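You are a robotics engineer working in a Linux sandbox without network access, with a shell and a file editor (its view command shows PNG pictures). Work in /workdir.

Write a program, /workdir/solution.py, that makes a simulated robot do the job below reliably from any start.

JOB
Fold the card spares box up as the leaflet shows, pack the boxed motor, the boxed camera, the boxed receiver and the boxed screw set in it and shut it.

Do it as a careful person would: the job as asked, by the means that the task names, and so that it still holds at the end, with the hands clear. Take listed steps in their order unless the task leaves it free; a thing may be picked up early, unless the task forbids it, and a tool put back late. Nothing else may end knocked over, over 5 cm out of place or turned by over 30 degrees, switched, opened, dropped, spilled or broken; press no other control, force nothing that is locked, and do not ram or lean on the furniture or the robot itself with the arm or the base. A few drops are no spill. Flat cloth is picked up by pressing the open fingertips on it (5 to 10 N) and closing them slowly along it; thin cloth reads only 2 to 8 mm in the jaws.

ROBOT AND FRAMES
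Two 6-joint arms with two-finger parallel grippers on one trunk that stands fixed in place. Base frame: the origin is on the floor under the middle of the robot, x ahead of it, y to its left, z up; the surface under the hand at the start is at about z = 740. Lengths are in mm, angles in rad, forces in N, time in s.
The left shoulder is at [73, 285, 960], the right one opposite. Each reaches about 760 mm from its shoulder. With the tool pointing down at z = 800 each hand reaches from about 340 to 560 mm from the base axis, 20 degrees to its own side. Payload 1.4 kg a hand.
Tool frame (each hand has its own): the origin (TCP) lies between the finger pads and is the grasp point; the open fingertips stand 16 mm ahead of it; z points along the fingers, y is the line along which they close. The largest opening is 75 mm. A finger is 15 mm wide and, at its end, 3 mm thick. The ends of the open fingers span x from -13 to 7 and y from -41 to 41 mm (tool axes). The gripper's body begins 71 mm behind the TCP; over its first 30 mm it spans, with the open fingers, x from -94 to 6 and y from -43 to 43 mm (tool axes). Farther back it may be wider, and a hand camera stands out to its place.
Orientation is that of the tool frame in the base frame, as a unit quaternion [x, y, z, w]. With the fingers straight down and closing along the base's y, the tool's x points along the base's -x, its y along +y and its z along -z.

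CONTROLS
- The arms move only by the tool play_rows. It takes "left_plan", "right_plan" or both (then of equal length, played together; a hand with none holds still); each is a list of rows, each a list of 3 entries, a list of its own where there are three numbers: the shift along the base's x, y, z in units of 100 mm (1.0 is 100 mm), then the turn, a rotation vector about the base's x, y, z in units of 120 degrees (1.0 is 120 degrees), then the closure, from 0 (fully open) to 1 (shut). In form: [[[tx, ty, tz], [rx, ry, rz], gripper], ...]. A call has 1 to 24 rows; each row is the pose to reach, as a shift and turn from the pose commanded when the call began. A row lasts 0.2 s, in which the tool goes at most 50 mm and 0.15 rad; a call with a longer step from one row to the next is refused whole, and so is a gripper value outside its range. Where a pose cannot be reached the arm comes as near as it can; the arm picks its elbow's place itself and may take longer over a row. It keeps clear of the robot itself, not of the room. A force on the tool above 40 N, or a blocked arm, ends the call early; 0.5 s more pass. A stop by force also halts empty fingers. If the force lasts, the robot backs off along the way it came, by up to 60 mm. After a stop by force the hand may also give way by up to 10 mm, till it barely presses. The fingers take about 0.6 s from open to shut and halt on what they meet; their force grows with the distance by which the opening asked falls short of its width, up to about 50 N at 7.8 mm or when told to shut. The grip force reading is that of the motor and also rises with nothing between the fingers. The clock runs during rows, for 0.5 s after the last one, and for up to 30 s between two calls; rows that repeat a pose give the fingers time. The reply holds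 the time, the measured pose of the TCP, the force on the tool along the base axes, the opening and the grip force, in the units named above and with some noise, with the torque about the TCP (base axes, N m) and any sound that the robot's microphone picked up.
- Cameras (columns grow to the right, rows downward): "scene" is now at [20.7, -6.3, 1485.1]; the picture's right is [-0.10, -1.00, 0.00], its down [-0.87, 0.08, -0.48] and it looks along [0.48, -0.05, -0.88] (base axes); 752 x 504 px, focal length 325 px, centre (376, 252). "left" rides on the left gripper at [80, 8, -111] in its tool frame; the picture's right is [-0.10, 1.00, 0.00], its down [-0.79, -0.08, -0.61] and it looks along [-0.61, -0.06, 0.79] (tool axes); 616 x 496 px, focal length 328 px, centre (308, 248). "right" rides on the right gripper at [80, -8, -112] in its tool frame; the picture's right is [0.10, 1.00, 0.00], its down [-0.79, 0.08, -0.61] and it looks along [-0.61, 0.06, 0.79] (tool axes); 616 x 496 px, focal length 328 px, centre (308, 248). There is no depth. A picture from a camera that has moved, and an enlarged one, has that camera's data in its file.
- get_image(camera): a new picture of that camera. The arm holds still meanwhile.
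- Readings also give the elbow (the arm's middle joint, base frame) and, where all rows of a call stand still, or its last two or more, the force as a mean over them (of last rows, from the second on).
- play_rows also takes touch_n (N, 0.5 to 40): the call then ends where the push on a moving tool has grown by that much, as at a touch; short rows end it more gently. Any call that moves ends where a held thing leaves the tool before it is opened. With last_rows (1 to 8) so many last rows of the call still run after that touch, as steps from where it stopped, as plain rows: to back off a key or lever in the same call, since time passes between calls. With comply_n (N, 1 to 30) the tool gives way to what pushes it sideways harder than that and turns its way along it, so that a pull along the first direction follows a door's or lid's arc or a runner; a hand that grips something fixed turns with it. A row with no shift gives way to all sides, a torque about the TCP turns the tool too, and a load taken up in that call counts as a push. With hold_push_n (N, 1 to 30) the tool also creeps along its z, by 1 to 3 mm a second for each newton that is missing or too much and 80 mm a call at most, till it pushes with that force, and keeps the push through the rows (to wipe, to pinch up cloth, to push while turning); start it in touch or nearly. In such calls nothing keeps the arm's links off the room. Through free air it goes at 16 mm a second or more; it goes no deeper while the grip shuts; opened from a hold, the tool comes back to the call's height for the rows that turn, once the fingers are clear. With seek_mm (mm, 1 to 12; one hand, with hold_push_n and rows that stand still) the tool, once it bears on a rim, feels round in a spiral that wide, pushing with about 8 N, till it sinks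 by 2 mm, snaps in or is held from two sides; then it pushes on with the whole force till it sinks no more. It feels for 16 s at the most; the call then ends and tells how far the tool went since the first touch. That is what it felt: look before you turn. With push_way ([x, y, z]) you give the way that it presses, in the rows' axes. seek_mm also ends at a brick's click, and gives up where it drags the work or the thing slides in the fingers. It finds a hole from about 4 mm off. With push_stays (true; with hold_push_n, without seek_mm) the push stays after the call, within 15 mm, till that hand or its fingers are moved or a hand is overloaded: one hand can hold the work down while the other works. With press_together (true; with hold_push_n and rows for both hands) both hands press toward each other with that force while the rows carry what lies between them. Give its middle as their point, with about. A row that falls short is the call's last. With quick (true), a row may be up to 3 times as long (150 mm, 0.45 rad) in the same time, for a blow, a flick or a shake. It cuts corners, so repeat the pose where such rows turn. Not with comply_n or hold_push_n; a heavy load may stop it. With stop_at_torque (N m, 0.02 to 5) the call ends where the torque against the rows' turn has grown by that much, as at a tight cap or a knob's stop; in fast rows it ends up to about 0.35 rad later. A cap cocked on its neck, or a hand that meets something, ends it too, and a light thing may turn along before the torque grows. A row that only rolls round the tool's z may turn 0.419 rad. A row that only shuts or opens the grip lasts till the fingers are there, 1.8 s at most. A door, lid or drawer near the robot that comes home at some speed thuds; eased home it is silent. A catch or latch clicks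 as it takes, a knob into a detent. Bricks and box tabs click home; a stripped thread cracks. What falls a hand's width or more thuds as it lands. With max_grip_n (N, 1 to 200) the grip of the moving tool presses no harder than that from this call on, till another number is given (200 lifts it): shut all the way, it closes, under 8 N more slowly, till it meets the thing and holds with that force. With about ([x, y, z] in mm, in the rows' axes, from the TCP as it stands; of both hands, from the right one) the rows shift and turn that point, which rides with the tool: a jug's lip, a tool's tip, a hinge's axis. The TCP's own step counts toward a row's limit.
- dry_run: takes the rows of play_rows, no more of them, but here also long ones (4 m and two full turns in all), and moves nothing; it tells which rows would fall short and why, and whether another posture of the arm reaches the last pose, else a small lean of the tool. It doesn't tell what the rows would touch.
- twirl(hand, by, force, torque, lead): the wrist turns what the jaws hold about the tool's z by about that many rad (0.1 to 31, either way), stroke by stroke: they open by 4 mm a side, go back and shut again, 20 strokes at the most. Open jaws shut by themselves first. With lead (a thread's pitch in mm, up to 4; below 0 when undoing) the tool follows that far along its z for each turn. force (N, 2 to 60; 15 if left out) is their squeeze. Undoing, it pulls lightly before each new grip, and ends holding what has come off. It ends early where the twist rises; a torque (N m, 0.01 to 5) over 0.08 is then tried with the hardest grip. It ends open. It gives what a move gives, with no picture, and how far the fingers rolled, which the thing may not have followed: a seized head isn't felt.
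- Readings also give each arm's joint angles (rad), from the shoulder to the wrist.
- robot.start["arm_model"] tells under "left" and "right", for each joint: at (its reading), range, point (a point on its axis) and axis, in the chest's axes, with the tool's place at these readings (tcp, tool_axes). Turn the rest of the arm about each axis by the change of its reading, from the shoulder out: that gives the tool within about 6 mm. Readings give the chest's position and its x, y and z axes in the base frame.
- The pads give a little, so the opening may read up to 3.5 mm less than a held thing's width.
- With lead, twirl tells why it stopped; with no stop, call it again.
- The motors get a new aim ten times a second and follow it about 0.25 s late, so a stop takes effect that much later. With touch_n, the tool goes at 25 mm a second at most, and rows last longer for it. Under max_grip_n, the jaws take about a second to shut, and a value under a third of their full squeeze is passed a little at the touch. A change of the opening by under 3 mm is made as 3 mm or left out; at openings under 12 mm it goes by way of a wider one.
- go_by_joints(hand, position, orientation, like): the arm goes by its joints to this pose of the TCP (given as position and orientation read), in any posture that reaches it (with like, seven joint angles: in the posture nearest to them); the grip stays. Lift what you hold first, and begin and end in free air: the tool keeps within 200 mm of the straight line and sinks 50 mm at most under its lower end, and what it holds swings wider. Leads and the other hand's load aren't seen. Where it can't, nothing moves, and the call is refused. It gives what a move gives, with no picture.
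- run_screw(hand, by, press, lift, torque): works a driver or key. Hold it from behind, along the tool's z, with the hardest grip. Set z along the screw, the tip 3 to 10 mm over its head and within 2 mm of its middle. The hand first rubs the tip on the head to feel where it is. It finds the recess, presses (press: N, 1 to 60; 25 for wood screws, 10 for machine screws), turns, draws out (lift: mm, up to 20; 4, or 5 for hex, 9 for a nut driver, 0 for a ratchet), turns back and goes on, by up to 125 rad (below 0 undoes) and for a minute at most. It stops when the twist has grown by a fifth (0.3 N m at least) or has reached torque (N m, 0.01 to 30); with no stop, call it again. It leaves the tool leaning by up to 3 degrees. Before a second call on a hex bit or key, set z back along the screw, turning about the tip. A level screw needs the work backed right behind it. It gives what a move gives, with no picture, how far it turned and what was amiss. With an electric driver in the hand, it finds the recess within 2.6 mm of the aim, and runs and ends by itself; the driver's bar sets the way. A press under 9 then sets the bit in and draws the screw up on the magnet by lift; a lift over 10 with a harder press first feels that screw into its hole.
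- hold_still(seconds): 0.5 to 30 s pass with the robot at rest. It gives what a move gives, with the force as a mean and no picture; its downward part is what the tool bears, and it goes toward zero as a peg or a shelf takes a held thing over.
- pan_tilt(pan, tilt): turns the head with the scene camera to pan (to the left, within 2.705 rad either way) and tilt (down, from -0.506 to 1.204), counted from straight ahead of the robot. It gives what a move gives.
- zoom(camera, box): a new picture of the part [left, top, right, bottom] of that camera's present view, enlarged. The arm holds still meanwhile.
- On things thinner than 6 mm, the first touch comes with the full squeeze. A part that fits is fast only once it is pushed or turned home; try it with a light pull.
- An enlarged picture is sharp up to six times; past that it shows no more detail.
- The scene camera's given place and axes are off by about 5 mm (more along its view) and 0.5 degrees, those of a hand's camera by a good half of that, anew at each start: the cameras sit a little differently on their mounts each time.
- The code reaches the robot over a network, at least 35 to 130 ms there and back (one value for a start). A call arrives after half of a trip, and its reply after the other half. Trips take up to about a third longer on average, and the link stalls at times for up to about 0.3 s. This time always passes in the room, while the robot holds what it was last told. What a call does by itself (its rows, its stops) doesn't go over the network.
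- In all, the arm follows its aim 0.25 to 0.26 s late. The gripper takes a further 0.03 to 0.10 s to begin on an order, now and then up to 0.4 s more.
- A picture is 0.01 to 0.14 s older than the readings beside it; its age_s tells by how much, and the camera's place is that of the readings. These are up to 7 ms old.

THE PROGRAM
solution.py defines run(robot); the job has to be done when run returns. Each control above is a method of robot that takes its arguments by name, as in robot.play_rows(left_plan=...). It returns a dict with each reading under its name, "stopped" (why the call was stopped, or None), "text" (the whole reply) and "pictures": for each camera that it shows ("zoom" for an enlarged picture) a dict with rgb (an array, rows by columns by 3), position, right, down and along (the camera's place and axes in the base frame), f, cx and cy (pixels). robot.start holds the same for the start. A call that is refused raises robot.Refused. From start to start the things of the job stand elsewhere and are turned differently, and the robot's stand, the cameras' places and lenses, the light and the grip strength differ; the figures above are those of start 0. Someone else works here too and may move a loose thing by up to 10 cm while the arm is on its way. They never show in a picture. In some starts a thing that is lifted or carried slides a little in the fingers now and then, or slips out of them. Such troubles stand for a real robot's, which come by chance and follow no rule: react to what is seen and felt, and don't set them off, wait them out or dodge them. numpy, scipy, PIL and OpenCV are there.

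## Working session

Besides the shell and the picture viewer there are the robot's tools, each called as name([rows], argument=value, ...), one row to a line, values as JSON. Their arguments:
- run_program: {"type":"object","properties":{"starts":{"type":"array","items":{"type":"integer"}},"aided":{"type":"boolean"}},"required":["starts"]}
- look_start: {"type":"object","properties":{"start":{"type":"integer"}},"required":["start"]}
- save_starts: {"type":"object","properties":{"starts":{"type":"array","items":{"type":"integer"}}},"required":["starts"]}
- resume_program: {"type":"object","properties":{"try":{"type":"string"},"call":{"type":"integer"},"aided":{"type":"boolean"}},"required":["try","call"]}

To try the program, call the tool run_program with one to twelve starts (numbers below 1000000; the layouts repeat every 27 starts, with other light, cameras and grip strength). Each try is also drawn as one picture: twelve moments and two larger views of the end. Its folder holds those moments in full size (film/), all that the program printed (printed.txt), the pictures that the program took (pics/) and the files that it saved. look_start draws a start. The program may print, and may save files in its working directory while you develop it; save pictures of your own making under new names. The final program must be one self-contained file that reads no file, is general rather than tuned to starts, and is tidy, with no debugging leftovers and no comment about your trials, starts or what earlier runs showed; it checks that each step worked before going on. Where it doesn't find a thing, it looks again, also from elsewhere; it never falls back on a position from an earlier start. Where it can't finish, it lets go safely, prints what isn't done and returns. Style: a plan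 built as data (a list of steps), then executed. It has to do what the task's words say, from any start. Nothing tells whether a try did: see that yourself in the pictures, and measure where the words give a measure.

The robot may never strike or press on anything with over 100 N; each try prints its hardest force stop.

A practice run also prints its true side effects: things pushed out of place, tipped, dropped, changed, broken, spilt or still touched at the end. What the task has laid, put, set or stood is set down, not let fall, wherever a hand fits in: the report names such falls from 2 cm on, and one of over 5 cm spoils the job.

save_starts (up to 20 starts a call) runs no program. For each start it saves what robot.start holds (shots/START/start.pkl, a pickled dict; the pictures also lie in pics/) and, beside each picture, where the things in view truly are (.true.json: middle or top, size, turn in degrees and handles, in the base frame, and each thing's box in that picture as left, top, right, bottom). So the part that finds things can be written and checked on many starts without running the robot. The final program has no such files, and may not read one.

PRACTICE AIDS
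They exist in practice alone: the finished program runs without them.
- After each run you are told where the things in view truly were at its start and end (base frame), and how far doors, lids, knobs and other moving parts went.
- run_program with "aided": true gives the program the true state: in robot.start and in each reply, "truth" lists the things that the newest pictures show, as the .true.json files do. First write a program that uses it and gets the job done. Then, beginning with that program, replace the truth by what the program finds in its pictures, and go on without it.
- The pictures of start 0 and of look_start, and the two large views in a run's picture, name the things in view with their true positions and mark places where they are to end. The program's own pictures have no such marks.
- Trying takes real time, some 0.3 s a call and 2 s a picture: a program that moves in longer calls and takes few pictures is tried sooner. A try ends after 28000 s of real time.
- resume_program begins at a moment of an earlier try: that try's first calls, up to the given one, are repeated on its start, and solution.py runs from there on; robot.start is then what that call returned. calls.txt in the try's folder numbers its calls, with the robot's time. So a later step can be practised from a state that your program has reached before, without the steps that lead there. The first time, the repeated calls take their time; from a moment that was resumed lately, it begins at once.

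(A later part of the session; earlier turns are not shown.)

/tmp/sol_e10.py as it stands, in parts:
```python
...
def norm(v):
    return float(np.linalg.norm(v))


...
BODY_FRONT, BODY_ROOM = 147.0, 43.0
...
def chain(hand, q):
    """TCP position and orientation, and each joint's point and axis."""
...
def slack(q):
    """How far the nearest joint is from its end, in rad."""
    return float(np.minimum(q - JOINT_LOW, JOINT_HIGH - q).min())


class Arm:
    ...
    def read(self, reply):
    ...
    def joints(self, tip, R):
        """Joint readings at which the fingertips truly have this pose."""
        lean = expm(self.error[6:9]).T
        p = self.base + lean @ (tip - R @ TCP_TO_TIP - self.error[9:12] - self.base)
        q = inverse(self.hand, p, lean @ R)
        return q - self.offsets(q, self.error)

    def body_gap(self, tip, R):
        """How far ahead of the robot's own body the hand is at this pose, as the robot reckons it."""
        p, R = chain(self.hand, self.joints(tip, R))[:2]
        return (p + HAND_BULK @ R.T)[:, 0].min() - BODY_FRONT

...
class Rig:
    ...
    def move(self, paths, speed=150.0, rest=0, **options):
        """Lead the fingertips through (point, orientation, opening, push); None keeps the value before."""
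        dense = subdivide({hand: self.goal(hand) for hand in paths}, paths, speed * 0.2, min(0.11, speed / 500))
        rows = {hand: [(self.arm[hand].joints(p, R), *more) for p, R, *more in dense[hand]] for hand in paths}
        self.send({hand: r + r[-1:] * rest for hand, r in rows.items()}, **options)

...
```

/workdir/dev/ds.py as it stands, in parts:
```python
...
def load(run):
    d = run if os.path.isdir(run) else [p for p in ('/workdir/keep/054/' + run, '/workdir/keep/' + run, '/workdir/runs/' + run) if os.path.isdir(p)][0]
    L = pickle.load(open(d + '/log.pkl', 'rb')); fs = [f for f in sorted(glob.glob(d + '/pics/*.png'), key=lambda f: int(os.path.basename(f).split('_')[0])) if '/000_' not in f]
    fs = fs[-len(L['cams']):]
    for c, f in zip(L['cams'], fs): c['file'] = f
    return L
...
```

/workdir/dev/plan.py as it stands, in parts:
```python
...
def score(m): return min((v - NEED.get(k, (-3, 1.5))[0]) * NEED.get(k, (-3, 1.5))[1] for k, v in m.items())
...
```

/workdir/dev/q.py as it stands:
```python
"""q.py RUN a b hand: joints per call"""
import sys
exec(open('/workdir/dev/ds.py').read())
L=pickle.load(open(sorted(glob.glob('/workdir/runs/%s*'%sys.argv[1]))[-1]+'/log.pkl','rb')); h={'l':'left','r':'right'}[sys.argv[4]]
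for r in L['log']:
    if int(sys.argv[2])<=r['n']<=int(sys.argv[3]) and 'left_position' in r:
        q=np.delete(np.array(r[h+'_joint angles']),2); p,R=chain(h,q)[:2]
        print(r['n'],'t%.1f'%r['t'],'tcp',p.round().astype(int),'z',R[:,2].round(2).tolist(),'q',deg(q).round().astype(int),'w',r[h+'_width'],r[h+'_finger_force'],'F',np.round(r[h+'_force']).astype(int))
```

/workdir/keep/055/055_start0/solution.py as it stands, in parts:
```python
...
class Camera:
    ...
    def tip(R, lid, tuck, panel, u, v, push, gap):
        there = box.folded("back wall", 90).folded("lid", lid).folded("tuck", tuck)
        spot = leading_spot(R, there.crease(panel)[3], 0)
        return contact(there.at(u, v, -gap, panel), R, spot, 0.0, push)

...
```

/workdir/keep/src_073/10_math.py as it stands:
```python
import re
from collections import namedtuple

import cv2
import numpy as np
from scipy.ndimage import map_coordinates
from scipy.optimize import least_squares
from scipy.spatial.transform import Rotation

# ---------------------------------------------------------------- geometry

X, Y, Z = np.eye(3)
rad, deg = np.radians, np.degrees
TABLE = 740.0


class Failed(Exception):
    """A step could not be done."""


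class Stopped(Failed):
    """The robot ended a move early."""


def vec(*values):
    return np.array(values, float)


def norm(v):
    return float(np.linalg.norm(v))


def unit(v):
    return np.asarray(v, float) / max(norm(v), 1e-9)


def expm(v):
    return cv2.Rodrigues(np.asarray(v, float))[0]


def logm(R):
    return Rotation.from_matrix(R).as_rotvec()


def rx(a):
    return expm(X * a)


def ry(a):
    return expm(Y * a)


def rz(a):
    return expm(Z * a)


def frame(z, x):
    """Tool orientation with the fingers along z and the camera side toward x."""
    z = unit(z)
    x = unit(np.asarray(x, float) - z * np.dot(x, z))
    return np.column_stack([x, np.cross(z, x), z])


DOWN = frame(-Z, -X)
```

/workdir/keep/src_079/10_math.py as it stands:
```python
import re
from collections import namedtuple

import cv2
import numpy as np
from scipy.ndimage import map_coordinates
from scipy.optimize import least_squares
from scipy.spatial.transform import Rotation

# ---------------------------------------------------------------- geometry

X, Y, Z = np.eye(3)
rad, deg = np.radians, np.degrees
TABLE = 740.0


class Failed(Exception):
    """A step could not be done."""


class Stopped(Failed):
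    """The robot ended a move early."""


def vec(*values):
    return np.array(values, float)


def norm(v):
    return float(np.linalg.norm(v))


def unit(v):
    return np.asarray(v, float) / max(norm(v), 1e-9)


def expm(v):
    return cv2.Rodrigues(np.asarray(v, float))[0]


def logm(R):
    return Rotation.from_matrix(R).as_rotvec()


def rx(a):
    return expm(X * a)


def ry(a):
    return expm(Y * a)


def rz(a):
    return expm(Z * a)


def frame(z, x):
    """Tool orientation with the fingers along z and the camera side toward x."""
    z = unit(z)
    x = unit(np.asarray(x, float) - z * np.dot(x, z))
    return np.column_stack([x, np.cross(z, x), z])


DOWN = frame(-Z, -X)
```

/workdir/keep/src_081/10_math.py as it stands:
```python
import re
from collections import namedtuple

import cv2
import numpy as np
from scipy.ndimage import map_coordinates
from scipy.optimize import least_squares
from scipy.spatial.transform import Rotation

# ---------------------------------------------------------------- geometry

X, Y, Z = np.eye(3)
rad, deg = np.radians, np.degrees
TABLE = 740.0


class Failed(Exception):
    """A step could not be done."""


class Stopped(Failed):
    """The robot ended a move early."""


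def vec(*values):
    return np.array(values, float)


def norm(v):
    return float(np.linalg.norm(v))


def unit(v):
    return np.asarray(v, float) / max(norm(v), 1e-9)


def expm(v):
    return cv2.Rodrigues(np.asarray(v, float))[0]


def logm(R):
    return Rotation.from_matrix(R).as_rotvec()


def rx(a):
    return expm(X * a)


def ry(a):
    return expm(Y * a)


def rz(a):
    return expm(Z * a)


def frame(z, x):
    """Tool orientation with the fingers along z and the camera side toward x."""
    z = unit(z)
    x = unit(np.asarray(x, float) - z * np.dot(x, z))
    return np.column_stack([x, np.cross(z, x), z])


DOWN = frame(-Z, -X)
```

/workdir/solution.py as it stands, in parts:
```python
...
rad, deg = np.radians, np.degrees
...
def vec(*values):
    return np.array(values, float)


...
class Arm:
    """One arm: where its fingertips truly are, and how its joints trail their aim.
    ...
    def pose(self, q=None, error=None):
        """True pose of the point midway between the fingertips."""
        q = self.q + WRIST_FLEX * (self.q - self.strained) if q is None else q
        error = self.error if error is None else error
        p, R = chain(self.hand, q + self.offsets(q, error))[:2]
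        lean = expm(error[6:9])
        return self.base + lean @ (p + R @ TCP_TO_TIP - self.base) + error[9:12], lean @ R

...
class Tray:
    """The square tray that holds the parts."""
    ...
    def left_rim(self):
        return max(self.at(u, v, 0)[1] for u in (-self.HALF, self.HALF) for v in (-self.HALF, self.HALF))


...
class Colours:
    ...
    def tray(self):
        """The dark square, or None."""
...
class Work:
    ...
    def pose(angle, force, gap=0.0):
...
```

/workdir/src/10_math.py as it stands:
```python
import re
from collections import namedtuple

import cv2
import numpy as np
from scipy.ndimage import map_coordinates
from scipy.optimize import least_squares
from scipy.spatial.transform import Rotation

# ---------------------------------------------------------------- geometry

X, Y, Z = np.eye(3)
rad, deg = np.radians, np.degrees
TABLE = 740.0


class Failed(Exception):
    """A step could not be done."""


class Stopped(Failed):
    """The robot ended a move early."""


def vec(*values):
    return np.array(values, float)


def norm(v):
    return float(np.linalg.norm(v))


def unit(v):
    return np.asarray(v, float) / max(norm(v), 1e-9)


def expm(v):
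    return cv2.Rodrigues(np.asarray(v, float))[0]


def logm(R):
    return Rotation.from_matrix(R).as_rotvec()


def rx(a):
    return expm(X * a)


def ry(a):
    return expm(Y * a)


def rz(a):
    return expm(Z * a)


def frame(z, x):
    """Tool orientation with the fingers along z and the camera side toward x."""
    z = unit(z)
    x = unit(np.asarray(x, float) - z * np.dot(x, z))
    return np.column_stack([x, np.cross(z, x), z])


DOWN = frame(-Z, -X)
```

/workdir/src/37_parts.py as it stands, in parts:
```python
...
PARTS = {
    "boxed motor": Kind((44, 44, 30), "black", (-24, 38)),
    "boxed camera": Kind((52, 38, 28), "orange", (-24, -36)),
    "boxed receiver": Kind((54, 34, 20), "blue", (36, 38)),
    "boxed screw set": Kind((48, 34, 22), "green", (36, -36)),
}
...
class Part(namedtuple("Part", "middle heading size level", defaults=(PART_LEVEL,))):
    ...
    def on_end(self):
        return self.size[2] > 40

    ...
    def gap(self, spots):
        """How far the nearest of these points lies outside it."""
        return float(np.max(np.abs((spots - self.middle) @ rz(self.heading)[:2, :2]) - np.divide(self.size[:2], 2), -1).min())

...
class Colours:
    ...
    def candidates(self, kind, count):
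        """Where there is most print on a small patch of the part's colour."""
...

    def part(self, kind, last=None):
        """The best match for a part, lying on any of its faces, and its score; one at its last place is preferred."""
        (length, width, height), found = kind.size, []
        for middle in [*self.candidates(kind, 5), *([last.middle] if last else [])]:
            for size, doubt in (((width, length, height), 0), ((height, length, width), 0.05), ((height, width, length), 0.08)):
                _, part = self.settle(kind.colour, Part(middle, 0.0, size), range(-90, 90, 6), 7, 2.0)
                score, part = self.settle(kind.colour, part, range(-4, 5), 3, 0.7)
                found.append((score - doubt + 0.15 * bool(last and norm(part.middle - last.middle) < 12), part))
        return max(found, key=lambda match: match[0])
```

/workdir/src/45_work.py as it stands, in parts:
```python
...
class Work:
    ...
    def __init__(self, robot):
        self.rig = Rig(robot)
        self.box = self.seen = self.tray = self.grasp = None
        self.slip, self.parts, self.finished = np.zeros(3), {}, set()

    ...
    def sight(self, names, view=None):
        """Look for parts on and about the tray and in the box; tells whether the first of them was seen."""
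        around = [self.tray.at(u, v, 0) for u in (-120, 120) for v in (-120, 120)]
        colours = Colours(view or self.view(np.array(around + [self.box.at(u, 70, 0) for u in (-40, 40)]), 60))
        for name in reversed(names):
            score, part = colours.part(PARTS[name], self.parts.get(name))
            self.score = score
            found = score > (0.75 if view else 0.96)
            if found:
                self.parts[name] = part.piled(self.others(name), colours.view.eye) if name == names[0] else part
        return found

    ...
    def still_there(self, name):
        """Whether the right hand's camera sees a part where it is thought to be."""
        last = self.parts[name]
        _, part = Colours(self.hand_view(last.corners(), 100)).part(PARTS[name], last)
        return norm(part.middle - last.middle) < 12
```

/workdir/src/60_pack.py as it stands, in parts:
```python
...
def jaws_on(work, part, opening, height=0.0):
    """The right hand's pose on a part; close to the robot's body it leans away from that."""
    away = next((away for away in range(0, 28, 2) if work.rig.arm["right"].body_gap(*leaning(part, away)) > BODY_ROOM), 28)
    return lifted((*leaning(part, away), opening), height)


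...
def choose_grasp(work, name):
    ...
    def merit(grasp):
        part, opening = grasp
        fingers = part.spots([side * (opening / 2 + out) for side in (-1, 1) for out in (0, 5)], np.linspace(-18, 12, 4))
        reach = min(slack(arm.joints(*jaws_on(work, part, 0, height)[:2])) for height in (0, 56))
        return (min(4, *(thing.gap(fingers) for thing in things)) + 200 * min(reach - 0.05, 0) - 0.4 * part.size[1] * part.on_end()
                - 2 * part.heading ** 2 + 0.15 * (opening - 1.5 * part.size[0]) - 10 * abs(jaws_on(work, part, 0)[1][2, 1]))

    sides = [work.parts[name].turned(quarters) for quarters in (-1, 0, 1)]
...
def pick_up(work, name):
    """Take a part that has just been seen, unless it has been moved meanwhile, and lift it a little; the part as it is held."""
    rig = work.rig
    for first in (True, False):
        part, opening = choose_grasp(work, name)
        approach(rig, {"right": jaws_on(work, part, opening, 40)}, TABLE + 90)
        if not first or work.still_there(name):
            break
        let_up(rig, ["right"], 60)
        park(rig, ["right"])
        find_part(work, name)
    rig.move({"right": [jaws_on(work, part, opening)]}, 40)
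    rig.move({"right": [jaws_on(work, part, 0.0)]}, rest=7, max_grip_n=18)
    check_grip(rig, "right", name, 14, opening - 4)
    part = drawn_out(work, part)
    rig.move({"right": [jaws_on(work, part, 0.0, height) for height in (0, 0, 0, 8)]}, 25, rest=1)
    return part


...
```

```bash
cd /workdir && python3 dev/q.py 081_start128 372 396 r | cut -c1-200; python3 dev/q.py 081_start128 404 413 r | cut -c1-200; cat dev/w3.py | head -60
```

```text
372 t974.9 tcp [ 213 -152  844] z [0.31, 0.02, -0.95] q [ 45 -11 146  31 102  47] w 67.7 0.0 F [ 0 -2  2]
373 t976.9 tcp [ 214 -149  830] z [0.31, 0.02, -0.95] q [ 45  -8 148  26 102  47] w 67.7 0.0 F [0 0 2]
375 t981.2 tcp [ 206 -149  890] z [0.33, 0.03, -0.94] q [ 47 -18 140  44 103  49] w 67.7 0.0 F [ 1 -1 -2]
376 t984.0 tcp [ 315 -340 1004] z [0.25, -0.02, -0.97] q [ -9  -6 104  68  89  -5] w 0.0 38.4 F [-2  1 -3]
378 t993.1 tcp [ 316 -341 1005] z [0.25, -0.01, -0.97] q [ -9  -6 104  68  89  -6] w 0.0 38.2 F [-2  1 -1]
379 t996.0 tcp [ 212 -148  847] z [0.31, 0.02, -0.95] q [ 46 -11 146  32 102  47] w 68.0 0.1 F [ 1 -1  2]
380 t998.3 tcp [ 214 -147  831] z [0.32, 0.02, -0.95] q [ 46  -8 148  27 102  48] w 68.0 0.0 F [-1  1  2]
381 t999.9 tcp [ 213 -149  793] z [0.31, 0.02, -0.95] q [ 46  -1 152  14 102  48] w 68.0 0.0 F [0 0 1]
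382 t1003.8 tcp [ 213 -148  792] z [0.32, 0.02, -0.95] q [ 46  -1 153  14 102  48] w 42.5 13.6 F [-2  1  4]
383 t1004.6 tcp [ 214 -149  792] z [0.32, 0.02, -0.95] q [ 45  -1 153  14 102  48] w 42.5 13.9 F [-2  1  4]
384 t1005.5 tcp [ 214 -149  792] z [0.32, 0.02, -0.95] q [ 45  -1 153  14 102  48] w 42.5 14.2 F [0 1 4]
385 t1006.3 tcp [ 214 -149  792] z [0.32, 0.02, -0.95] q [ 45  -1 153  14 102  48] w 42.5 14.2 F [-1  1  4]
386 t1007.1 tcp [ 214 -149  792] z [0.32, 0.02, -0.95] q [ 45  -1 153  14 102  48] w 42.5 14.2 F [-2  2  4]
387 t1008.0 tcp [ 214 -149  792] z [0.32, 0.02, -0.95] q [ 45  -1 153  14 102  48] w 42.5 15.0 F [-2  1  4]
388 t1008.8 tcp [ 214 -149  792] z [0.32, 0.02, -0.95] q [ 45  -1 153  14 102  48] w 42.5 14.6 F [-1  2  4]
389 t1009.7 tcp [ 214 -149  792] z [0.32, 0.02, -0.95] q [ 45  -1 153  14 102  48] w 42.5 14.5 F [-1  0  4]
390 t1010.5 tcp [ 214 -149  792] z [0.32, 0.02, -0.95] q [ 45  -1 153  14 102  48] w 42.5 14.7 F [-1  1  5]
391 t1011.4 tcp [ 214 -149  792] z [0.32, 0.02, -0.95] q [ 45  -1 153  14 102  48] w 42.5 14.8 F [-1  2  5]
392 t1014.2 tcp [ 207 -151  879] z [0.34, 0.02, -0.94] q [ 47 -18 142  41 103  49] w 64.4 0.1 F [ 0  0 -2]
393 t1017.1 tcp [ 315 -344  999] z [0.26, -0.03, -0.97] q [ -9  -7 106  66  89  -6] w 0.0 40.0 F [-2  1 -3]
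394 t1017.9 tcp [ 314 -344  999] z [0.26, -0.02, -0.97] q [ -9  -7 106  66  89  -6] w 0.0 40.3 F [-2  1 -2]
395 t1018.8 tcp [ 315 -343 1003] z [0.25, -0.02, -0.97] q [ -9  -6 105  67  89  -6] w 0.0 39.7 F [-3  1 -3]
404 t1046.2 tcp [ 316 -341 1003] z [0.25, -0.01, -0.97] q [ -9  -6 105  67  89  -6] w 0.0 39.9 F [-2  1 -2]
406 t1055.0 tcp [ 316 -342 1004] z [0.25, -0.01, -0.97] q [ -9  -6 104  68  88  -6] w 0.0 40.1 F [-2  2 -2]
407 t1057.8 tcp [ 216 -148  848] z [0.31, 0.02, -0.95] q [ 45 -11 145  32 102  47] w 68.0 0.1 F [0 0 2]
408 t1059.9 tcp [ 216 -146  832] z [0.32, 0.02, -0.95] q [ 46  -8 147  27 102  48] w 68.0 0.0 F [1 0 2]
409 t1061.5 tcp [ 214 -147  792] z [0.31, 0.02, -0.95] q [ 46   0 152  14 102  48] w 68.0 0.1 F [ 0 -1  2]
410 t1065.4 tcp [ 215 -146  792] z [0.32, 0.02, -0.95] q [ 46   0 152  14 102  48] w 42.5 14.6 F [ 0 -1  4]
411 t1066.2 tcp [ 215 -146  792] z [0.32, 0.02, -0.95] q [ 46   0 152  14 102  48] w 42.5 13.9 F [0 0 4]
412 t1067.1 tcp [ 215 -146  792] z [0.32, 0.02, -0.95] q [ 46   0 152  14 102  48] w 42.5 14.6 F [-1  0  4]
413 t1068.1 tcp [ 215 -146  792] z [0.32, 0.02, -0.95] q [ 46   0 152  14 102  48] w 42.5 14.7 F [-1 -1  4]
"""part finding on the sight pictures; K = opening kernel, CL = closing of the shares"""
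exec(open('/workdir/dev/v.py').read())
import multiprocessing, sys
cv2.setNumThreads(1)
exec(open('/workdir/src/37_parts.py').read().replace('(11, 11)','(%s, %s)'%((os.environ.get('K','11'),)*2)))
def one(d):
    L=load(d); out=[]; st=[v['extra'] for v in L['states'].values()]
    if not st or 'turn' not in st[0]: return out
    st=st[-1]; mine=lambda p: st['pivot']+st['off']+rz(st['turn'])[:2,:2]@(vec(*p[:2])-st['pivot'])
    cs=[c for c in L['cams'] if c['kind']=='scene' and c.get('tag')=='sight']
    for c in cs[:1]+cs[-1:]:
        k=cam(c); h,w=k.rgb.shape[:2]; tray=Tray(st['tray'],st['tray_heading']); b=c['T']['card spares box']['centre']
        pts=np.array([tray.at(u,v,0) for u in(-120,120) for v in(-120,120)]+[vec(b[0]+u,b[1]+70,740) for u in(-30,50)])
        v=View(k,pts,60,hulls(c)); C=Colours(v); tag='%s %d'%(d[-11:],c['n'])
        if os.environ.get('CL'):
            for col in ('orange','blue','green'): C.share[col]=cv2.morphologyEx(C.share[col],cv2.MORPH_CLOSE,cv2.getStructuringElement(cv2.MORPH_ELLIPSE,(int(os.environ['CL']),)*2))
        if c is cs[0]: t=Colours(View(k,pts[:4],40,hulls(c))).tray(); e=vec(99,99) if t is None else t.middle-mine(c['T']['order tray']['centre']); norm(e)>4 and print('tray',tag,e)
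        for name,kind in [(k,v) for k,v in PARTS.items() if os.environ.get('P','') in k]:
            T=c['T'][name]; s,p=C.part(kind); per=90 if 'motor' in name else 180
            free=v.free; sp=v.spots(vec(*mine(T['centre']),760)[None])[0].astype(int); v.free=free.copy(); cv2.circle(v.free,(int(sp[1]),int(sp[0])),52,0,-1)
            keep=C.share,C.slopes,C.print,C.lettering; C.share={a:x*v.free for a,x in C.share.items()}; C.slopes=C.slopes*v.free[...,None,None]; C.print=C.print*v.free; C.lettering=C.lettering*v.free
            absent=C.part(kind)[0]; C.share,C.slopes,C.print,C.lettering=keep; v.free=free
            out.append((tag,name,s,*(p.middle-mine(T['centre'])),(deg(p.heading-st['turn'])-T['yaw']-90+per/2)%per-per/2,absent,p.size[2]==kind.size[2]))
    return out
if __name__=='__main__':
    runs=sorted(glob.glob('/workdir/keep/0[67][0189]/*start*'))
    R=sum(multiprocessing.Pool(2).map(one,runs,1),[])
    for name in [k for k in PARTS if os.environ.get('P','') in k]:
        A=np.array([r[2:7] for r in R if r[1]==name])
        print(name[6:],len(A),'low',np.round(np.sort(A[:,0])[:4],2).tolist(),'med %.2f'%np.median(A[:,0]),'95%',np.percentile(np.abs(A[:,1:4]),95,axis=0),'absent',np.round(np.sort(A[:,4])[-3:],2).tolist())
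    for r in [r for r in R if max(abs(r[3]),abs(r[4]))>5 or abs(r[5])>7 or not r[7]][:8]: print('  ',r[0],r[1],'%.2f'%r[2],vec(*r[3:6]),r[7])
```

```bash
cd /workdir && ls runs/081_start128/pics | awk -F_ '$1>=365 && $1<=430' | tr '\n' ' '; cat dev/m.py
```

```text
368_zoom.json 368_zoom.png 375_zoom.json 375_zoom.png 397_zoom.json 397_zoom.png 398_zoom.json 398_zoom.png 399_zoom.json 399_zoom.png 406_zoom.json 406_zoom.png 422_zoom.json 422_zoom.png 423_zoom.json 423_zoom.png 427_right.json 427_right.png 430_zoom.json 430_zoom.png #!/usr/bin/env python3
"""montage: m.py RUN cols width names..."""
import sys, glob
from PIL import Image, ImageDraw
run=(glob.glob('/workdir/runs/'+sys.argv[1]) or [None])[0] or sorted(glob.glob('/workdir/runs/%s*'%('' if sys.argv[1]=='last' else sys.argv[1])),key=lambda p:int(p.split('/')[-1].split('_')[0]))[-1]
cols=int(sys.argv[2]); w=int(sys.argv[3]); fs=[]
for n in sys.argv[4:] or ['*']:
    if n.startswith('f'): fs+=sorted(glob.glob(run+'/film/%s*.png'%n[1:]))
    elif '-' in n and n[0].isdigit():
        a,b=map(int,n.split('-')); fs+=[f for f in sorted(glob.glob(run+'/pics/*.png')) if a<=int(f.split('/')[-1].split('_')[0])<=b]
    elif n.isdigit(): fs+=sorted(glob.glob(run+'/pics/%03d_*.png'%int(n)))
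    elif n.startswith('/'): fs+=sorted(glob.glob(run+n))
    else: fs+=[f for f in sorted(glob.glob(run+'/pics/*%s*.png'%n)) if '/000_' not in f]
ims=[Image.open(f).convert('RGB') for f in fs]
h=int(w*min(i.height/i.width for i in ims))
W=Image.new('RGB',(w*cols,h*((len(ims)+cols-1)//cols)))
for k,(f,i) in enumerate(zip(fs,ims)):
    s=min(w/i.width,h/i.height); i=i.resize((int(i.width*s),int(i.height*s)),Image.LANCZOS)
    d=ImageDraw.Draw(i); t=f.split('/')[-1][:-4]; d.rectangle([0,0,6*len(t)+4,12],fill='black'); d.text((2,0),t,fill='yellow')
    W.paste(i,((k%cols)*w,(k//cols)*h))
W.save('/workdir/pics/m.png'); print(run,len(ims),W.size)
```

```bash
cd /workdir && python3 dev/m.py 081_start128 3 500 368 427 423
```

```text
/workdir/runs/081_start128 3 (1500, 335)
```

View /workdir/pics/m.png

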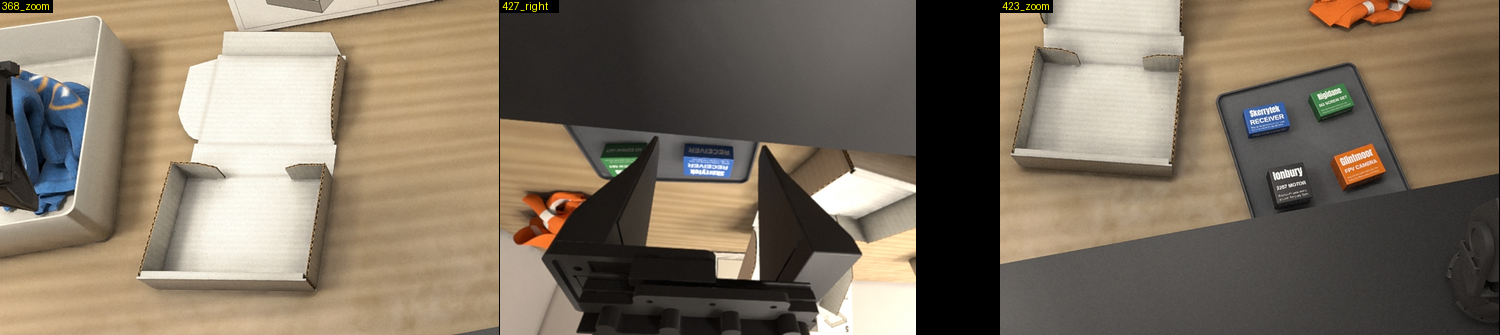

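```bash
cd /workdir && python3 dev/q.py 081_start128 424 440 r | cut -c1-200; cat > /tmp/g.py <<'E'
import sys
exec(open('/workdir/dev/ds.py').read())
L=pickle.load(open('/workdir/runs/081_start128/log.pkl','rb'))
HB=np.array([(10, 45, -71), (10, -45, -71), (-85, 40, -71), (-85, -40, -71), (100, 0, -115)])
for r in L['log']:
    if r['n'] in (373,380,381,383,391,409,411,426,427,428,429,430,431) and 'left_position' in r:
        q=np.delete(np.array(r['right_joint angles']),2); p,R=chain('right',q)[:2]
        print(r['n'],p.round(),'x',R[:,0].round(2),((p+HB@R.T)[:,0]-147).round(),(p+HB@R.T)[:,2].round())
E
python3 /tmp/g.py; grep -n "def frame" -A8 src/10_math.py
```

```text
427 t1093.6 tcp [ 315 -342 1003] z [0.25, -0.02, -0.97] q [ -9  -6 105  67  89  -6] w 0.0 39.8 F [-2  0 -3]
428 t1097.5 tcp [ 218 -161  842] z [-0.24, 0.47, -0.85] q [ 26   1 138  41  58 -58] w 68.0 0.0 F [ 0 -1  1]
429 t1099.5 tcp [ 219 -159  811] z [-0.24, 0.47, -0.85] q [ 26   7 141  33  58 -58] w 68.0 0.1 F [ 0 -1  2]
431 t1103.4 tcp [ 217 -161  772] z [-0.25, 0.47, -0.85] q [ 26  15 144  22  58 -58] w 68.0 0.1 F [ 0 -1  1]
432 t1106.8 tcp [ 217 -160  771] z [-0.25, 0.47, -0.84] q [ 26  15 145  21  58 -58] w 48.1 14.8 F [ 0 -1  4]
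433 t1109.9 tcp [ 240 -159  777] z [0.04, 0.47, -0.88] q [ 30   4 155   4  67 -54] w 42.8 14.9 F [ 0  0 -2]
434 t1114.7 tcp [334  99 831] z [0.15, 0.49, -0.86] q [ 54  36  94  21  81 -16] w 42.8 14.6 F [-3 -4  0]
435 t1117.3 tcp [334  98 773] z [0.16, 0.48, -0.86] q [ 54  43  97  11  81 -16] w 42.8 14.6 F [0 1 2]
436 t1119.0 tcp [334  98 772] z [0.16, 0.48, -0.86] q [ 54  43  98  10  81 -16] w 56.9 0.1 F [0 0 2]
437 t1120.6 tcp [334  98 832] z [0.15, 0.48, -0.87] q [ 54  37  93  22  81 -16] w 56.9 0.0 F [-1  0 -2]
438 t1124.5 tcp [ 313 -342 1002] z [0.25, -0.02, -0.97] q [ -9  -7 105  67  89  -6] w 0.0 36.9 F [-2  1 -2]
373 [ 214. -149.  830.] x [-0.9  0.1 -0.3] [ 38.  33. 128. 124. -63.] [896. 892. 925. 922. 908.]
380 [ 214. -147.  831.] x [-0.9  0.1 -0.3] [ 37.  32. 127. 123. -64.] [898. 894. 927. 924. 909.]
381 [ 213. -149.  793.] x [-0.9  0.1 -0.3] [ 37.  31. 126. 122. -65.] [859. 855. 888. 885. 871.]
383 [ 214. -149.  792.] x [-0.9  0.1 -0.3] [ 37.  32. 127. 122. -65.] [858. 854. 888. 885. 870.]
391 [ 214. -149.  792.] x [-0.9  0.1 -0.3] [ 38.  32. 127. 122. -64.] [858. 854. 888. 885. 870.]
409 [ 214. -147.  792.] x [-0.9  0.1 -0.3] [ 38.  33. 128. 123. -64.] [858. 855. 888. 885. 870.]
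411 [ 215. -146.  792.] x [-0.9  0.1 -0.3] [ 38.  33. 128. 123. -64.] [858. 854. 888. 884. 869.]
427 [ 315. -342. 1003.] x [-1.   0.1 -0.2] [143. 138. 234. 230.  43.] [1069. 1069. 1093. 1093. 1090.]
428 [ 218. -161.  842.] x [-0.2 -0.9 -0.4] [ 44. 130.  65. 142.  81.] [911. 884. 951. 927. 896.]
429 [ 219. -159.  811.] x [-0.2 -0.9 -0.4] [ 45. 131.  65. 142.  84.] [880. 854. 921. 897. 865.]
431 [ 217. -161.  772.] x [-0.2 -0.9 -0.4] [ 43. 129.  64. 140.  82.] [841. 814. 881. 857. 826.]
57:def frame(z, x):
58-    """Tool orientation with the fingers along z and the camera side toward x."""
59-    z = unit(z)
60-    x = unit(np.asarray(x, float) - z * np.dot(x, z))
61-    return np.column_stack([x, np.cross(z, x), z])
62-
63-
64-DOWN = frame(-Z, -X)
65-
```

```bash
cd /workdir && python3 - <<'E'
import re
def sub(f,a,b,n=1):
    s=open(f).read(); assert s.count(a)>=1,(f,a); open(f,'w').write(s.replace(a,b) if n==0 else s.replace(a,b,n))
sub('src/37_parts.py','''    def part(self, kind, last=None):
        """The best match for a part, lying on any of its faces, and its score; one at its last place is preferred."""
        (length, width, height), found = kind.size, []
        for middle in [*self.candidates(kind, 5), *([last.middle] if last else [])]:
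            for size, doubt in (((width, length, height), 0), ((height, length, width), 0.05), ((height, width, length), 0.08)):
''','''    def part(self, kind, last, handled):
        """The best match for a part and its score. It is likely at its last place, and lies flat unless it has been handled."""
        (length, width, height), found = kind.size, []
        lies = {(width, length, height): 0, (height, length, width): 0.05, (height, width, length): 0.08}
        for middle in [*self.candidates(kind, 5), *([last.middle] if last else [])]:
            for size, doubt in lies.items():
''')
sub('src/37_parts.py','''                found.append((score - doubt + 0.15 * bool(last and norm(part.middle - last.middle) < 12), part))''',
'''                stayed = bool(last) and norm(part.middle - last.middle) < 12
                found.append((score - doubt * (1 if handled else 5) + 0.15 * stayed, part))''')
sub('src/45_work.py','self.slip, self.parts, self.finished = np.zeros(3), {}, set()','self.slip, self.parts, self.handled, self.finished = np.zeros(3), {}, set(), set()')
sub('src/45_work.py','colours.part(PARTS[name], self.parts.get(name))','colours.part(PARTS[name], self.parts.get(name), name in self.handled)')
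sub('src/45_work.py','.part(PARTS[name], last)','.part(PARTS[name], last, name in self.handled)')
sub('src/60_pack.py','''    rig.move({"right": [jaws_on(work, part, opening)]}, 40)
''','''    work.handled.add(name)
    rig.move({"right": [jaws_on(work, part, opening)]}, 40)
''')
sub('src/60_pack.py','''        reach = min(slack(arm.joints(*jaws_on(work, part, 0, height)[:2])) for height in (0, 56))
        return (min(4, *(thing.gap(fingers) for thing in things)) + 200 * min(reach - 0.05, 0) - 0.4 * part.size[1] * part.on_end()
                - 2 * part.heading ** 2 + 0.15 * (opening - 1.5 * part.size[0]) - 10 * abs(jaws_on(work, part, 0)[1][2, 1]))
''','''        tip, R, _ = jaws_on(work, part, 0)
        reach = min(slack(arm.joints(tip + height * Z, R)) for height in (0, 56))
        free = min(4, *(thing.gap(fingers) for thing in things)) + min(arm.body_gap(tip, R) - BODY_ROOM, 0)
        return (free + 200 * min(reach - 0.05, 0) - 0.4 * part.size[1] * part.on_end() - 2 * part.heading ** 2
                + 0.15 * (opening - 1.5 * part.size[0]) - 10 * abs(R[2, 1]))
''')
E
grep -n "\.part(" src/*.py dev/*.py | cut -c1-160; grep -n "def lifted" -A4 src/*.py; grep -n "def firm_ear" -B2 -A42 src/50_fold.py
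```

```text
src/45_work.py:56:            score, part = colours.part(PARTS[name], self.parts.get(name), name in self.handled)
src/45_work.py:69:        _, part = Colours(self.hand_view(last.corners(), 100)).part(PARTS[name], last, name in self.handled)
dev/c2.py:6:    C=Colours(View(camera,pts,60,[])); s,p=C.part(PARTS['boxed camera']); q=p.piled([Part(*st['parts']['boxed motor'])],C.view.eye)
dev/c2.py:7:    print(round(s,2),p.middle,q.middle,q.level,p.size,c['T']['boxed camera']['centre']+np.r_[st['off'],0],C.part(PARTS['boxed motor'],Part(*st['part
dev/w1.py:24:            s,p=C.part(kind); per=90 if 'motor' in name else 180
dev/w2.py:24:            s,p=C.part(kind); per=90 if 'motor' in name else 180; t=time.time()-t
dev/w2.py:29:            s2=C2.part(kind)[0]; v.free=keep
dev/w3.py:19:            T=c['T'][name]; s,p=C.part(kind); per=90 if 'motor' in name else 180
dev/w3.py:22:            absent=C.part(kind)[0]; C.share,C.slopes,C.print,C.lettering=keep; v.free=free
src/50_fold.py:14:def lifted(pose, height):
src/50_fold.py-15-    return pose[0] + height * Z, pose[1], pose[2]
src/50_fold.py-16-
src/50_fold.py-17-
src/50_fold.py-18-def drawn_back(pose, distance):
```

```bash
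cd /workdir && cat dev/tray.py; grep -n "class Tray" -A32 src/25_box.py; cat dev/e3.py dev/go
```

```text
"""tray.py RUN: in which step the tray moved"""
import pickle,glob,sys,numpy as np
for d in sorted(glob.glob('/workdir/runs/%s*/log.pkl'%sys.argv[1])):
    L=pickle.load(open(d,'rb')); marks=sorted((s['n'],k) for k,s in L['states'].items()); last=None
    for r in L['log']:
        for t in r.get('truth') or []:
            if t['name']=='order tray':
                now=np.array([*t['centre'][:2],t['yaw']])
                if last is not None and np.abs(now-last).max()>2.5: print(d.split('/')[-2],r['n'],[k for n,k in marks if n<r['n']][-1:],last,now)
                last=now
95:class Tray:
96-    """The square tray that holds the parts."""
97-
98-    HALF, FLOOR, RIM = 100.0, 4.0, 10.0
99-
100-    def __init__(self, middle, heading):
101-        self.middle, self.heading = np.array(middle, float), heading
102-
103-    def at(self, u, v, w):
104-        return vec(*self.middle, TABLE) + rz(self.heading) @ vec(u, v, w)
105-
106-    def gap(self, point):
107-        """How far a point is from the tray, seen from above."""
108-        return norm(np.maximum(np.abs(rz(-self.heading) @ (point - self.at(0, 0, 0)))[:2] - self.HALF, 0))
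109-
110-    def left_rim(self):
111-        return max(self.at(u, v, 0)[1] for u in (-self.HALF, self.HALF) for v in (-self.HALF, self.HALF))
SEE = ['shut', 'leant', 'low', 'lay the lid']
def experiment(rig, st):
    go(Dev(rig, st))
#!/bin/bash
# go EXP [RUN TAG]...: build with helpers and smoke test (LAY="0 2 10" for layouts)
cd /workdir; cat dev/x.py dev/p.py $1 > /tmp/e.py; shift; dev/b.sh /tmp/e.py "$@" && python3 dev/smoke.py $LAY
```

```bash
cd /workdir && python3 - <<'E'
def sub(f,a,b,n=1):
    s=open(f).read(); assert s.count(a)>=1,(f,a); open(f,'w').write(s.replace(a,b,n))
sub('src/60_pack.py','+ min(arm.body_gap(tip, R) - BODY_ROOM, 0)','+ 0.15 * min(arm.body_gap(tip, R) - BODY_ROOM, 0)')
E
sed -i 's/C.part(kind)/C.part(kind,None,False)/g' dev/w3.py
cat dev/errs.py | head -20; cat dev/smoke.py | head -70; grep -n "def firm_ear" -A42 src/*.py | cut -d- -f3- 
```

```text
"""add the calibrations of hybrid runs to dev/errors.pkl (keys: start numbers >= 28)"""
import glob, pickle, sys, numpy as np
E = pickle.load(open('/workdir/dev/errors.pkl', 'rb'))
for d in sorted(f for r in sys.argv[1:] for f in glob.glob('/workdir/runs/%s*/log.pkl' % r)):
    n = int(d.split('start')[1].split('/')[0]); st = pickle.load(open(d, 'rb'))['states'].get('fold the left side up 0')
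    if st and n >= 28: E[n] = {h: st['arms'][h]['error'] for h in ('left', 'right')}
pickle.dump(E, open('/workdir/dev/errors.pkl', 'wb'))
for n in sorted(E, key=lambda n: (n % 27, n)):
    if sum(k % 27 == n % 27 for k in E) > 1 and n % 27 in (9, 2, 25, 11, 12): print(n, n % 27, *[np.r_[np.degrees(E[n][h][3:6]), E[n][h][9:12]].round().astype(int) for h in ('left', 'right')])
"""kinematic smoke test of solution.py: exceptions, joint limits, hand-hand / plate clearances"""
import sys, os, pickle, json, numpy as np
sys.path.insert(0, '/workdir'); os.chdir('/tmp')
import solution as S
def spheres(h, q, o):
    p, R, pts, _ = S.chain(h, q); L = []
    for z in (0, 15, 30, 45, 60, 72, 85):
        for x in np.linspace(np.interp(z, (0, 54, 72), (-6, -57, -94)), 6, 2 + z // 15):
            for k in (-1, 1): L.append((x, k * min(45, o / 2 + 3 + .12 * z + .0016 * z * z), -z, 0))
    L += [(x, y, z, 0) for x in (-94, -68, -42, -16, 10) for y in (-45, -22, 0, 22, 45) for z in (-87, -110)]
    L += [(-44, 0, z, 29) for z in (-125, -150)] + [(85, 8 * S.SIDE[h], -131, 17), (20, 0, -135, 6), (50, 0, -131, 6)]
    L = np.array(L, float); W = np.c_[p + (L[:, :3] + [0, 0, 16]) @ R.T, L[:, 3]]
    return np.r_[W, links(h, q)]
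def links(h, q):
    p, R, pts, ax = S.chain(h, q); sh, el, fa, wr = pts[1:5]; f = S.unit(fa - el)
    R2 = np.column_stack([f, ax[1], np.cross(f, ax[1])]) @ S.ry(np.arctan2(60, 245))
    L = [(wr, 42), (wr + 64 * S.SIDE[h] * ax[4], 42), (fa, 46)] + [(el + R2 @ S.vec(x, 0, 60), r) for x, r in ((180, 36), (120, 36), (65, 40), (10, 45))] + [(sh + t * (el - sh), r) for t, r in ((1, 56), (.75, 52), (.5, 42))]
    return np.array([[*a, r] for a, r in L])
def real(a, q, o):
    c = spheres(a.hand, q + a.offsets(q, a.error), o); c[:, :3] = a.base + (c[:, :3] - a.base) @ S.expm(a.error[6:9]).T + a.error[9:12]; return c
LAG = float(os.environ.get('LAG', 95))
ERRORS = pickle.load(open('/workdir/dev/errors.pkl', 'rb'))
INIT = S.Arm.__init__
def errors(lay):
    key = int(os.environ.get('ERR', lay if lay in ERRORS else lay + 27 if lay + 27 in ERRORS else 0))
    def init(a, hand, start): INIT(a, hand, start); a.error = ERRORS[key][hand].copy() if key in ERRORS else a.error
    S.Arm.__init__ = init
import glob
def truth(i):
    T = {}
    for f in glob.glob('/workdir/shots/%d/pics/*.true.json' % i):
        for a in json.load(open(f))['things']: T[a['name']] = a
    return T
def boxdist(c, lo, hi):
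    d = np.maximum(np.array(lo) - c[:, :3], c[:, :3] - np.array(hi)); return (np.linalg.norm(np.maximum(d, 0), axis=1) + np.minimum(d.max(1), 0) - c[:, 3]).min()
ROOM = json.load(open('/workdir/dev/room.json')) if os.path.exists('/workdir/dev/room.json') else {}
class Fake:
    class Refused(Exception): pass
    def __init__(s, lay):
        s.start = pickle.load(open("/workdir/shots/%d/start.pkl" % (lay % 27), "rb")); s.n = 0; s.rows = s.sent = 0; s.warn = {}; s.lay = lay
        s.T = truth(lay % 27); s.start['truth'] = list(s.T.values()); s.tray = S.vec(*s.T['order tray']['centre'][:2]); s.room = dict(tub=list(s.tray + (95, 610)), leaf=max(695, s.tray[0] + 365), edge=s.tray[0] - 170)
        st = pickle.loads(S.zlib.decompress(S.base64.b64decode(S.STATE))) if S.STATE else None
        s.aim = {h: st['arms'][h]['aim'] if st else S.Arm(h, s.start).aim for h in S.HANDS}; s.w = {h: 0. for h in S.HANDS}; s.n = st['n'] if st else 0
        if st: s.tray = st['extra'].get('tray', S.vec(339, -173)); s.room = dict(s.room, tub=list(s.tray + (95, 610)))
        s.q = {h: S.inverse(h, *s.aim[h]) for h in S.HANDS}
        errors(lay); s.arms = {h: S.Arm(h, s.start) for h in S.HANDS}
        if st:
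            for h in S.HANDS: s.arms[h].error = st['arms'][h]['error']
    def reply(s):
        r = dict(stopped=None, text='', pictures={}, t=0., heard='click')
        for h in S.HANDS:
            q = s.q[h]; r.update({h + '_joint angles': np.insert(q, 2, 0), h + '_position': S.chain(h, q)[0], h + '_width': max(2, s.w[h]), h + '_force': [0, 0, 0], h + '_torque': [0, 0, 0], h + '_finger_force': 0})
        return r
    def note(s, key, value, info=''):
        f = sys._getframe(); names = []
        while f:
            if f.f_code.co_filename.endswith('solution.py') and f.f_code.co_name not in ('call', 'send', 'move', 'travel', 'run', 'experiment', 'early', 'late', 'execute', 'go', 'attempt'):
                names.append(f.f_code.co_name + ''.join(':' + str(f.f_locals[k]) for k in ('panel', 'place') if k in f.f_locals and f.f_code.co_name.startswith(('fold', 'raise_lid'))))
            f = f.f_back
        key = (key, names[-1])
        if os.environ.get('V'):
            f = sys._getframe(); lines = []
            while f:
                if f.f_code.co_filename.endswith('solution.py') and f.f_code.co_name not in ('call', 'send', 'move', 'travel', 'run', 'experiment', 'execute', 'go', 'attempt'): lines.append('%s:%d' % (f.f_code.co_name, f.f_lineno - f.f_code.co_firstlineno))
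                f = f.f_back
            key = (key[0], '<'.join(lines[:3]))
        if key not in s.warn or value < s.warn[key][0]: s.warn[key] = (value, s.n, info)
    def packing(s):
        f = sys._getframe()
        while f:
src/55_lid.py:9:def firm_ear(work, hand):
    """Hook a back ear forward and squeeze it against its side, so that it stays clear of the back wall."""
    rig, box, s = work.rig, work.box, SIDE[hand]
    spot = box.at(-35, -50 * s, CARD)
    holder = standing(rig.arm[OTHER[hand]], spot, box.R @ (-s * Y), 25)
    press_down(rig, {OTHER[hand]: contact(spot, holder, (0, 0, 0), 0.0)}, 12)
    lean = max(5.0, 1.25 * reaching_lean(rig.arm[hand], box.at(110, 96 * s, 0)))
    R = box.R @ ry(-rad(lean)) @ frame(-Z, -X)

    def jaws(u, opening):
        return box.at(u + 6 + 31 * np.tan(rad(lean)), 96.5 * s, 14), R, opening

    approach(rig, {hand: lifted(jaws(104, 58.0), 6)})
    rig.move({hand: [jaws(42, 58.0)]}, 50, rest=1)
    rig.move({hand: [jaws(42, 13.0)]}, rest=5)
    work.see("ear")
    rig.move({hand: [jaws(42, 58.0), jaws(42, 58.0), jaws(85, 58.0)]}, 60)
    let_up(rig, HANDS, 60)
    work.box = box.folded(hand + " back ear", 88)


def handle(work, box, push=0.0):
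    """The right hand's pose on the front wall.

    work.grasp is its place along the wall, its lean and its height; work.slip how far it was seen to be off that.
    """
    along, lean, height = work.grasp
    box = box.moved(box.middle + box.R[:2, :2] @ work.slip[:2], box.heading + work.slip[2])
    return box.at(-73, along, height), box.placing("base")[0] @ rx(rad(lean)) @ frame(-Z, -Y), 0.0, -push * Z


def take_box(work, grasp):
    rig, work.slip = work.rig, np.zeros(3)
    work.grasp = (*grasp[:2], 37) if work.finished & set(PARTS) else grasp
    pose = (*handle(work, work.box)[:2], 40.0)
    approach(rig, {"right": lifted(pose, 58 - work.grasp[2])})
    rig.move({"right": [pose]}, 50)
    rig.move({"right": [(*pose[:2], 0.0)]}, rest=4)
    check_grip(rig, "right", "front wall", 5.0, 13.0)


def carry_box(work, place, pitch=0.0):
    path = way_to(work.box, *work.place(place))
```

```bash
cd /workdir && python3 dev/tray.py 081; cat > /tmp/t.py <<'E'
import sys
exec(open('/workdir/dev/ds.py').read())
import solution as S
for run in sys.argv[1:]:
  for d in sorted(glob.glob('/workdir/keep/%s*/log.pkl'%run)):
    L=pickle.load(open(d,'rb')); st=L['states'].get('firm the right back ear 0')
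    if not st: print(d.split('/')[-2],'skipped'); continue
    n0=st['n']; ex=st['extra']; tray=S.Tray(ex['tray'],ex['tray_heading'])
    start=pickle.load(open('/workdir/shots/0/start.pkl','rb')); a=S.Arm('right',start); a.error=st['arms']['right']['error']
    out=[]
    for r in L['log']:
        if n0<r['n']<n0+14 and 'right_position' in r:
            q=np.delete(np.array(r['right_joint angles']),2); tip,R=a.pose(q); w=r['right_width']
            if tip[2]<790:
                f=min((tip+R@vec(x,k*(w/2+3),0) for k in(-1,1) for x in (-7,7)),key=lambda p:p[1])
                out.append('%d w%.0f z%.0f gap%.0f y-rim%.0f'%(r['n']-n0,w,f[2]-740,tray.gap(f),f[1]-tray.left_rim()))
    print(d.split('/')[-2],'trayhd %.0f'%deg(tray.heading),'|'.join(out))
E
python3 /tmp/t.py 081/ 079/ 2>&1 | cut -c1-220
```

```text
081_start128 47 ['lay the blank straight 0'] [ 265. -198.  -84.] [ 266. -201.  -85.]
081_start133 227 ['firm the right back ear 0'] [ 348. -148.  -89.] [ 333. -150.  -84.]
081_start139 226 ['firm the right back ear 0'] [ 371. -114.  -90.] [ 357. -102.  -76.]
081_start155 47 ['lay the blank straight 0'] [ 265. -198.  -84.] [ 266. -201.  -85.]
081_start117 skipped
081_start128 trayhd 6 7 w58 z23 gap155 y-rim8|8 w58 z10 gap94 y-rim8|9 w13 z9 gap99 y-rim33|10 w58 z17 gap135 y-rim11
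081_start129 skipped
081_start131 skipped
081_start133 trayhd -0 7 w58 z27 gap40 y-rim-6|8 w58 z12 gap7 y-rim6|9 w13 z11 gap32 y-rim31|10 w58 z19 gap21 y-rim-2
081_start135 skipped
081_start139 trayhd -0 7 w58 z28 gap18 y-rim-3|8 w58 z17 gap7 y-rim5|9 w13 z17 gap30 y-rim29|10 w58 z17 gap1 y-rim-1
081_start144 skipped
081_start145 trayhd -8 7 w58 z26 gap95 y-rim5|8 w58 z10 gap50 y-rim12|9 w14 z10 gap72 y-rim37|10 w59 z16 gap78 y-rim7
081_start146 skipped
081_start147 skipped
081_start155 skipped
079_start109 skipped
079_start110 trayhd 4 7 w58 z18 gap7 y-rim5|8 w58 z11 gap19 y-rim12|9 w14 z11 gap43 y-rim36|10 w58 z18 gap13 y-rim9
079_start114 trayhd -8 7 w58 z19 gap29 y-rim5|8 w58 z11 gap27 y-rim11|9 w13 z11 gap52 y-rim36|10 w58 z19 gap29 y-rim8
079_start116 trayhd -2 7 w58 z18 gap0 y-rim-9|8 w58 z18 gap7 y-rim2|9 w13 z15 gap31 y-rim26|10 w58 z18 gap1 y-rim-5
079_start117 skipped
079_start119 trayhd 1 7 w58 z17 gap88 y-rim-3|8 w58 z8 gap28 y-rim3|9 w13 z8 gap42 y-rim29|10 w58 z17 gap70 y-rim0
079_start123 trayhd 6 7 w58 z22 gap30 y-rim7|8 w58 z10 gap19 y-rim16|9 w13 z10 gap44 y-rim41|10 w58 z19 gap11 y-rim7
079_start124 trayhd -2 7 w58 z18 gap12 y-rim6|8 w58 z11 gap17 y-rim12|9 w13 z11 gap40 y-rim35|10 w58 z19 gap15 y-rim9
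079_start125 trayhd 6 7 w58 z19 gap73 y-rim-1|8 w58 z10 gap16 y-rim10|9 w13 z10 gap38 y-rim34|10 w58 z17 gap56 y-rim3
079_start130 trayhd 15 7 w58 z20 gap59 y-rim5|8 w58 z21 gap57 y-rim8|9 w58 z23 gap57 y-rim7
079_start132 skipped
079_start138 skipped
```

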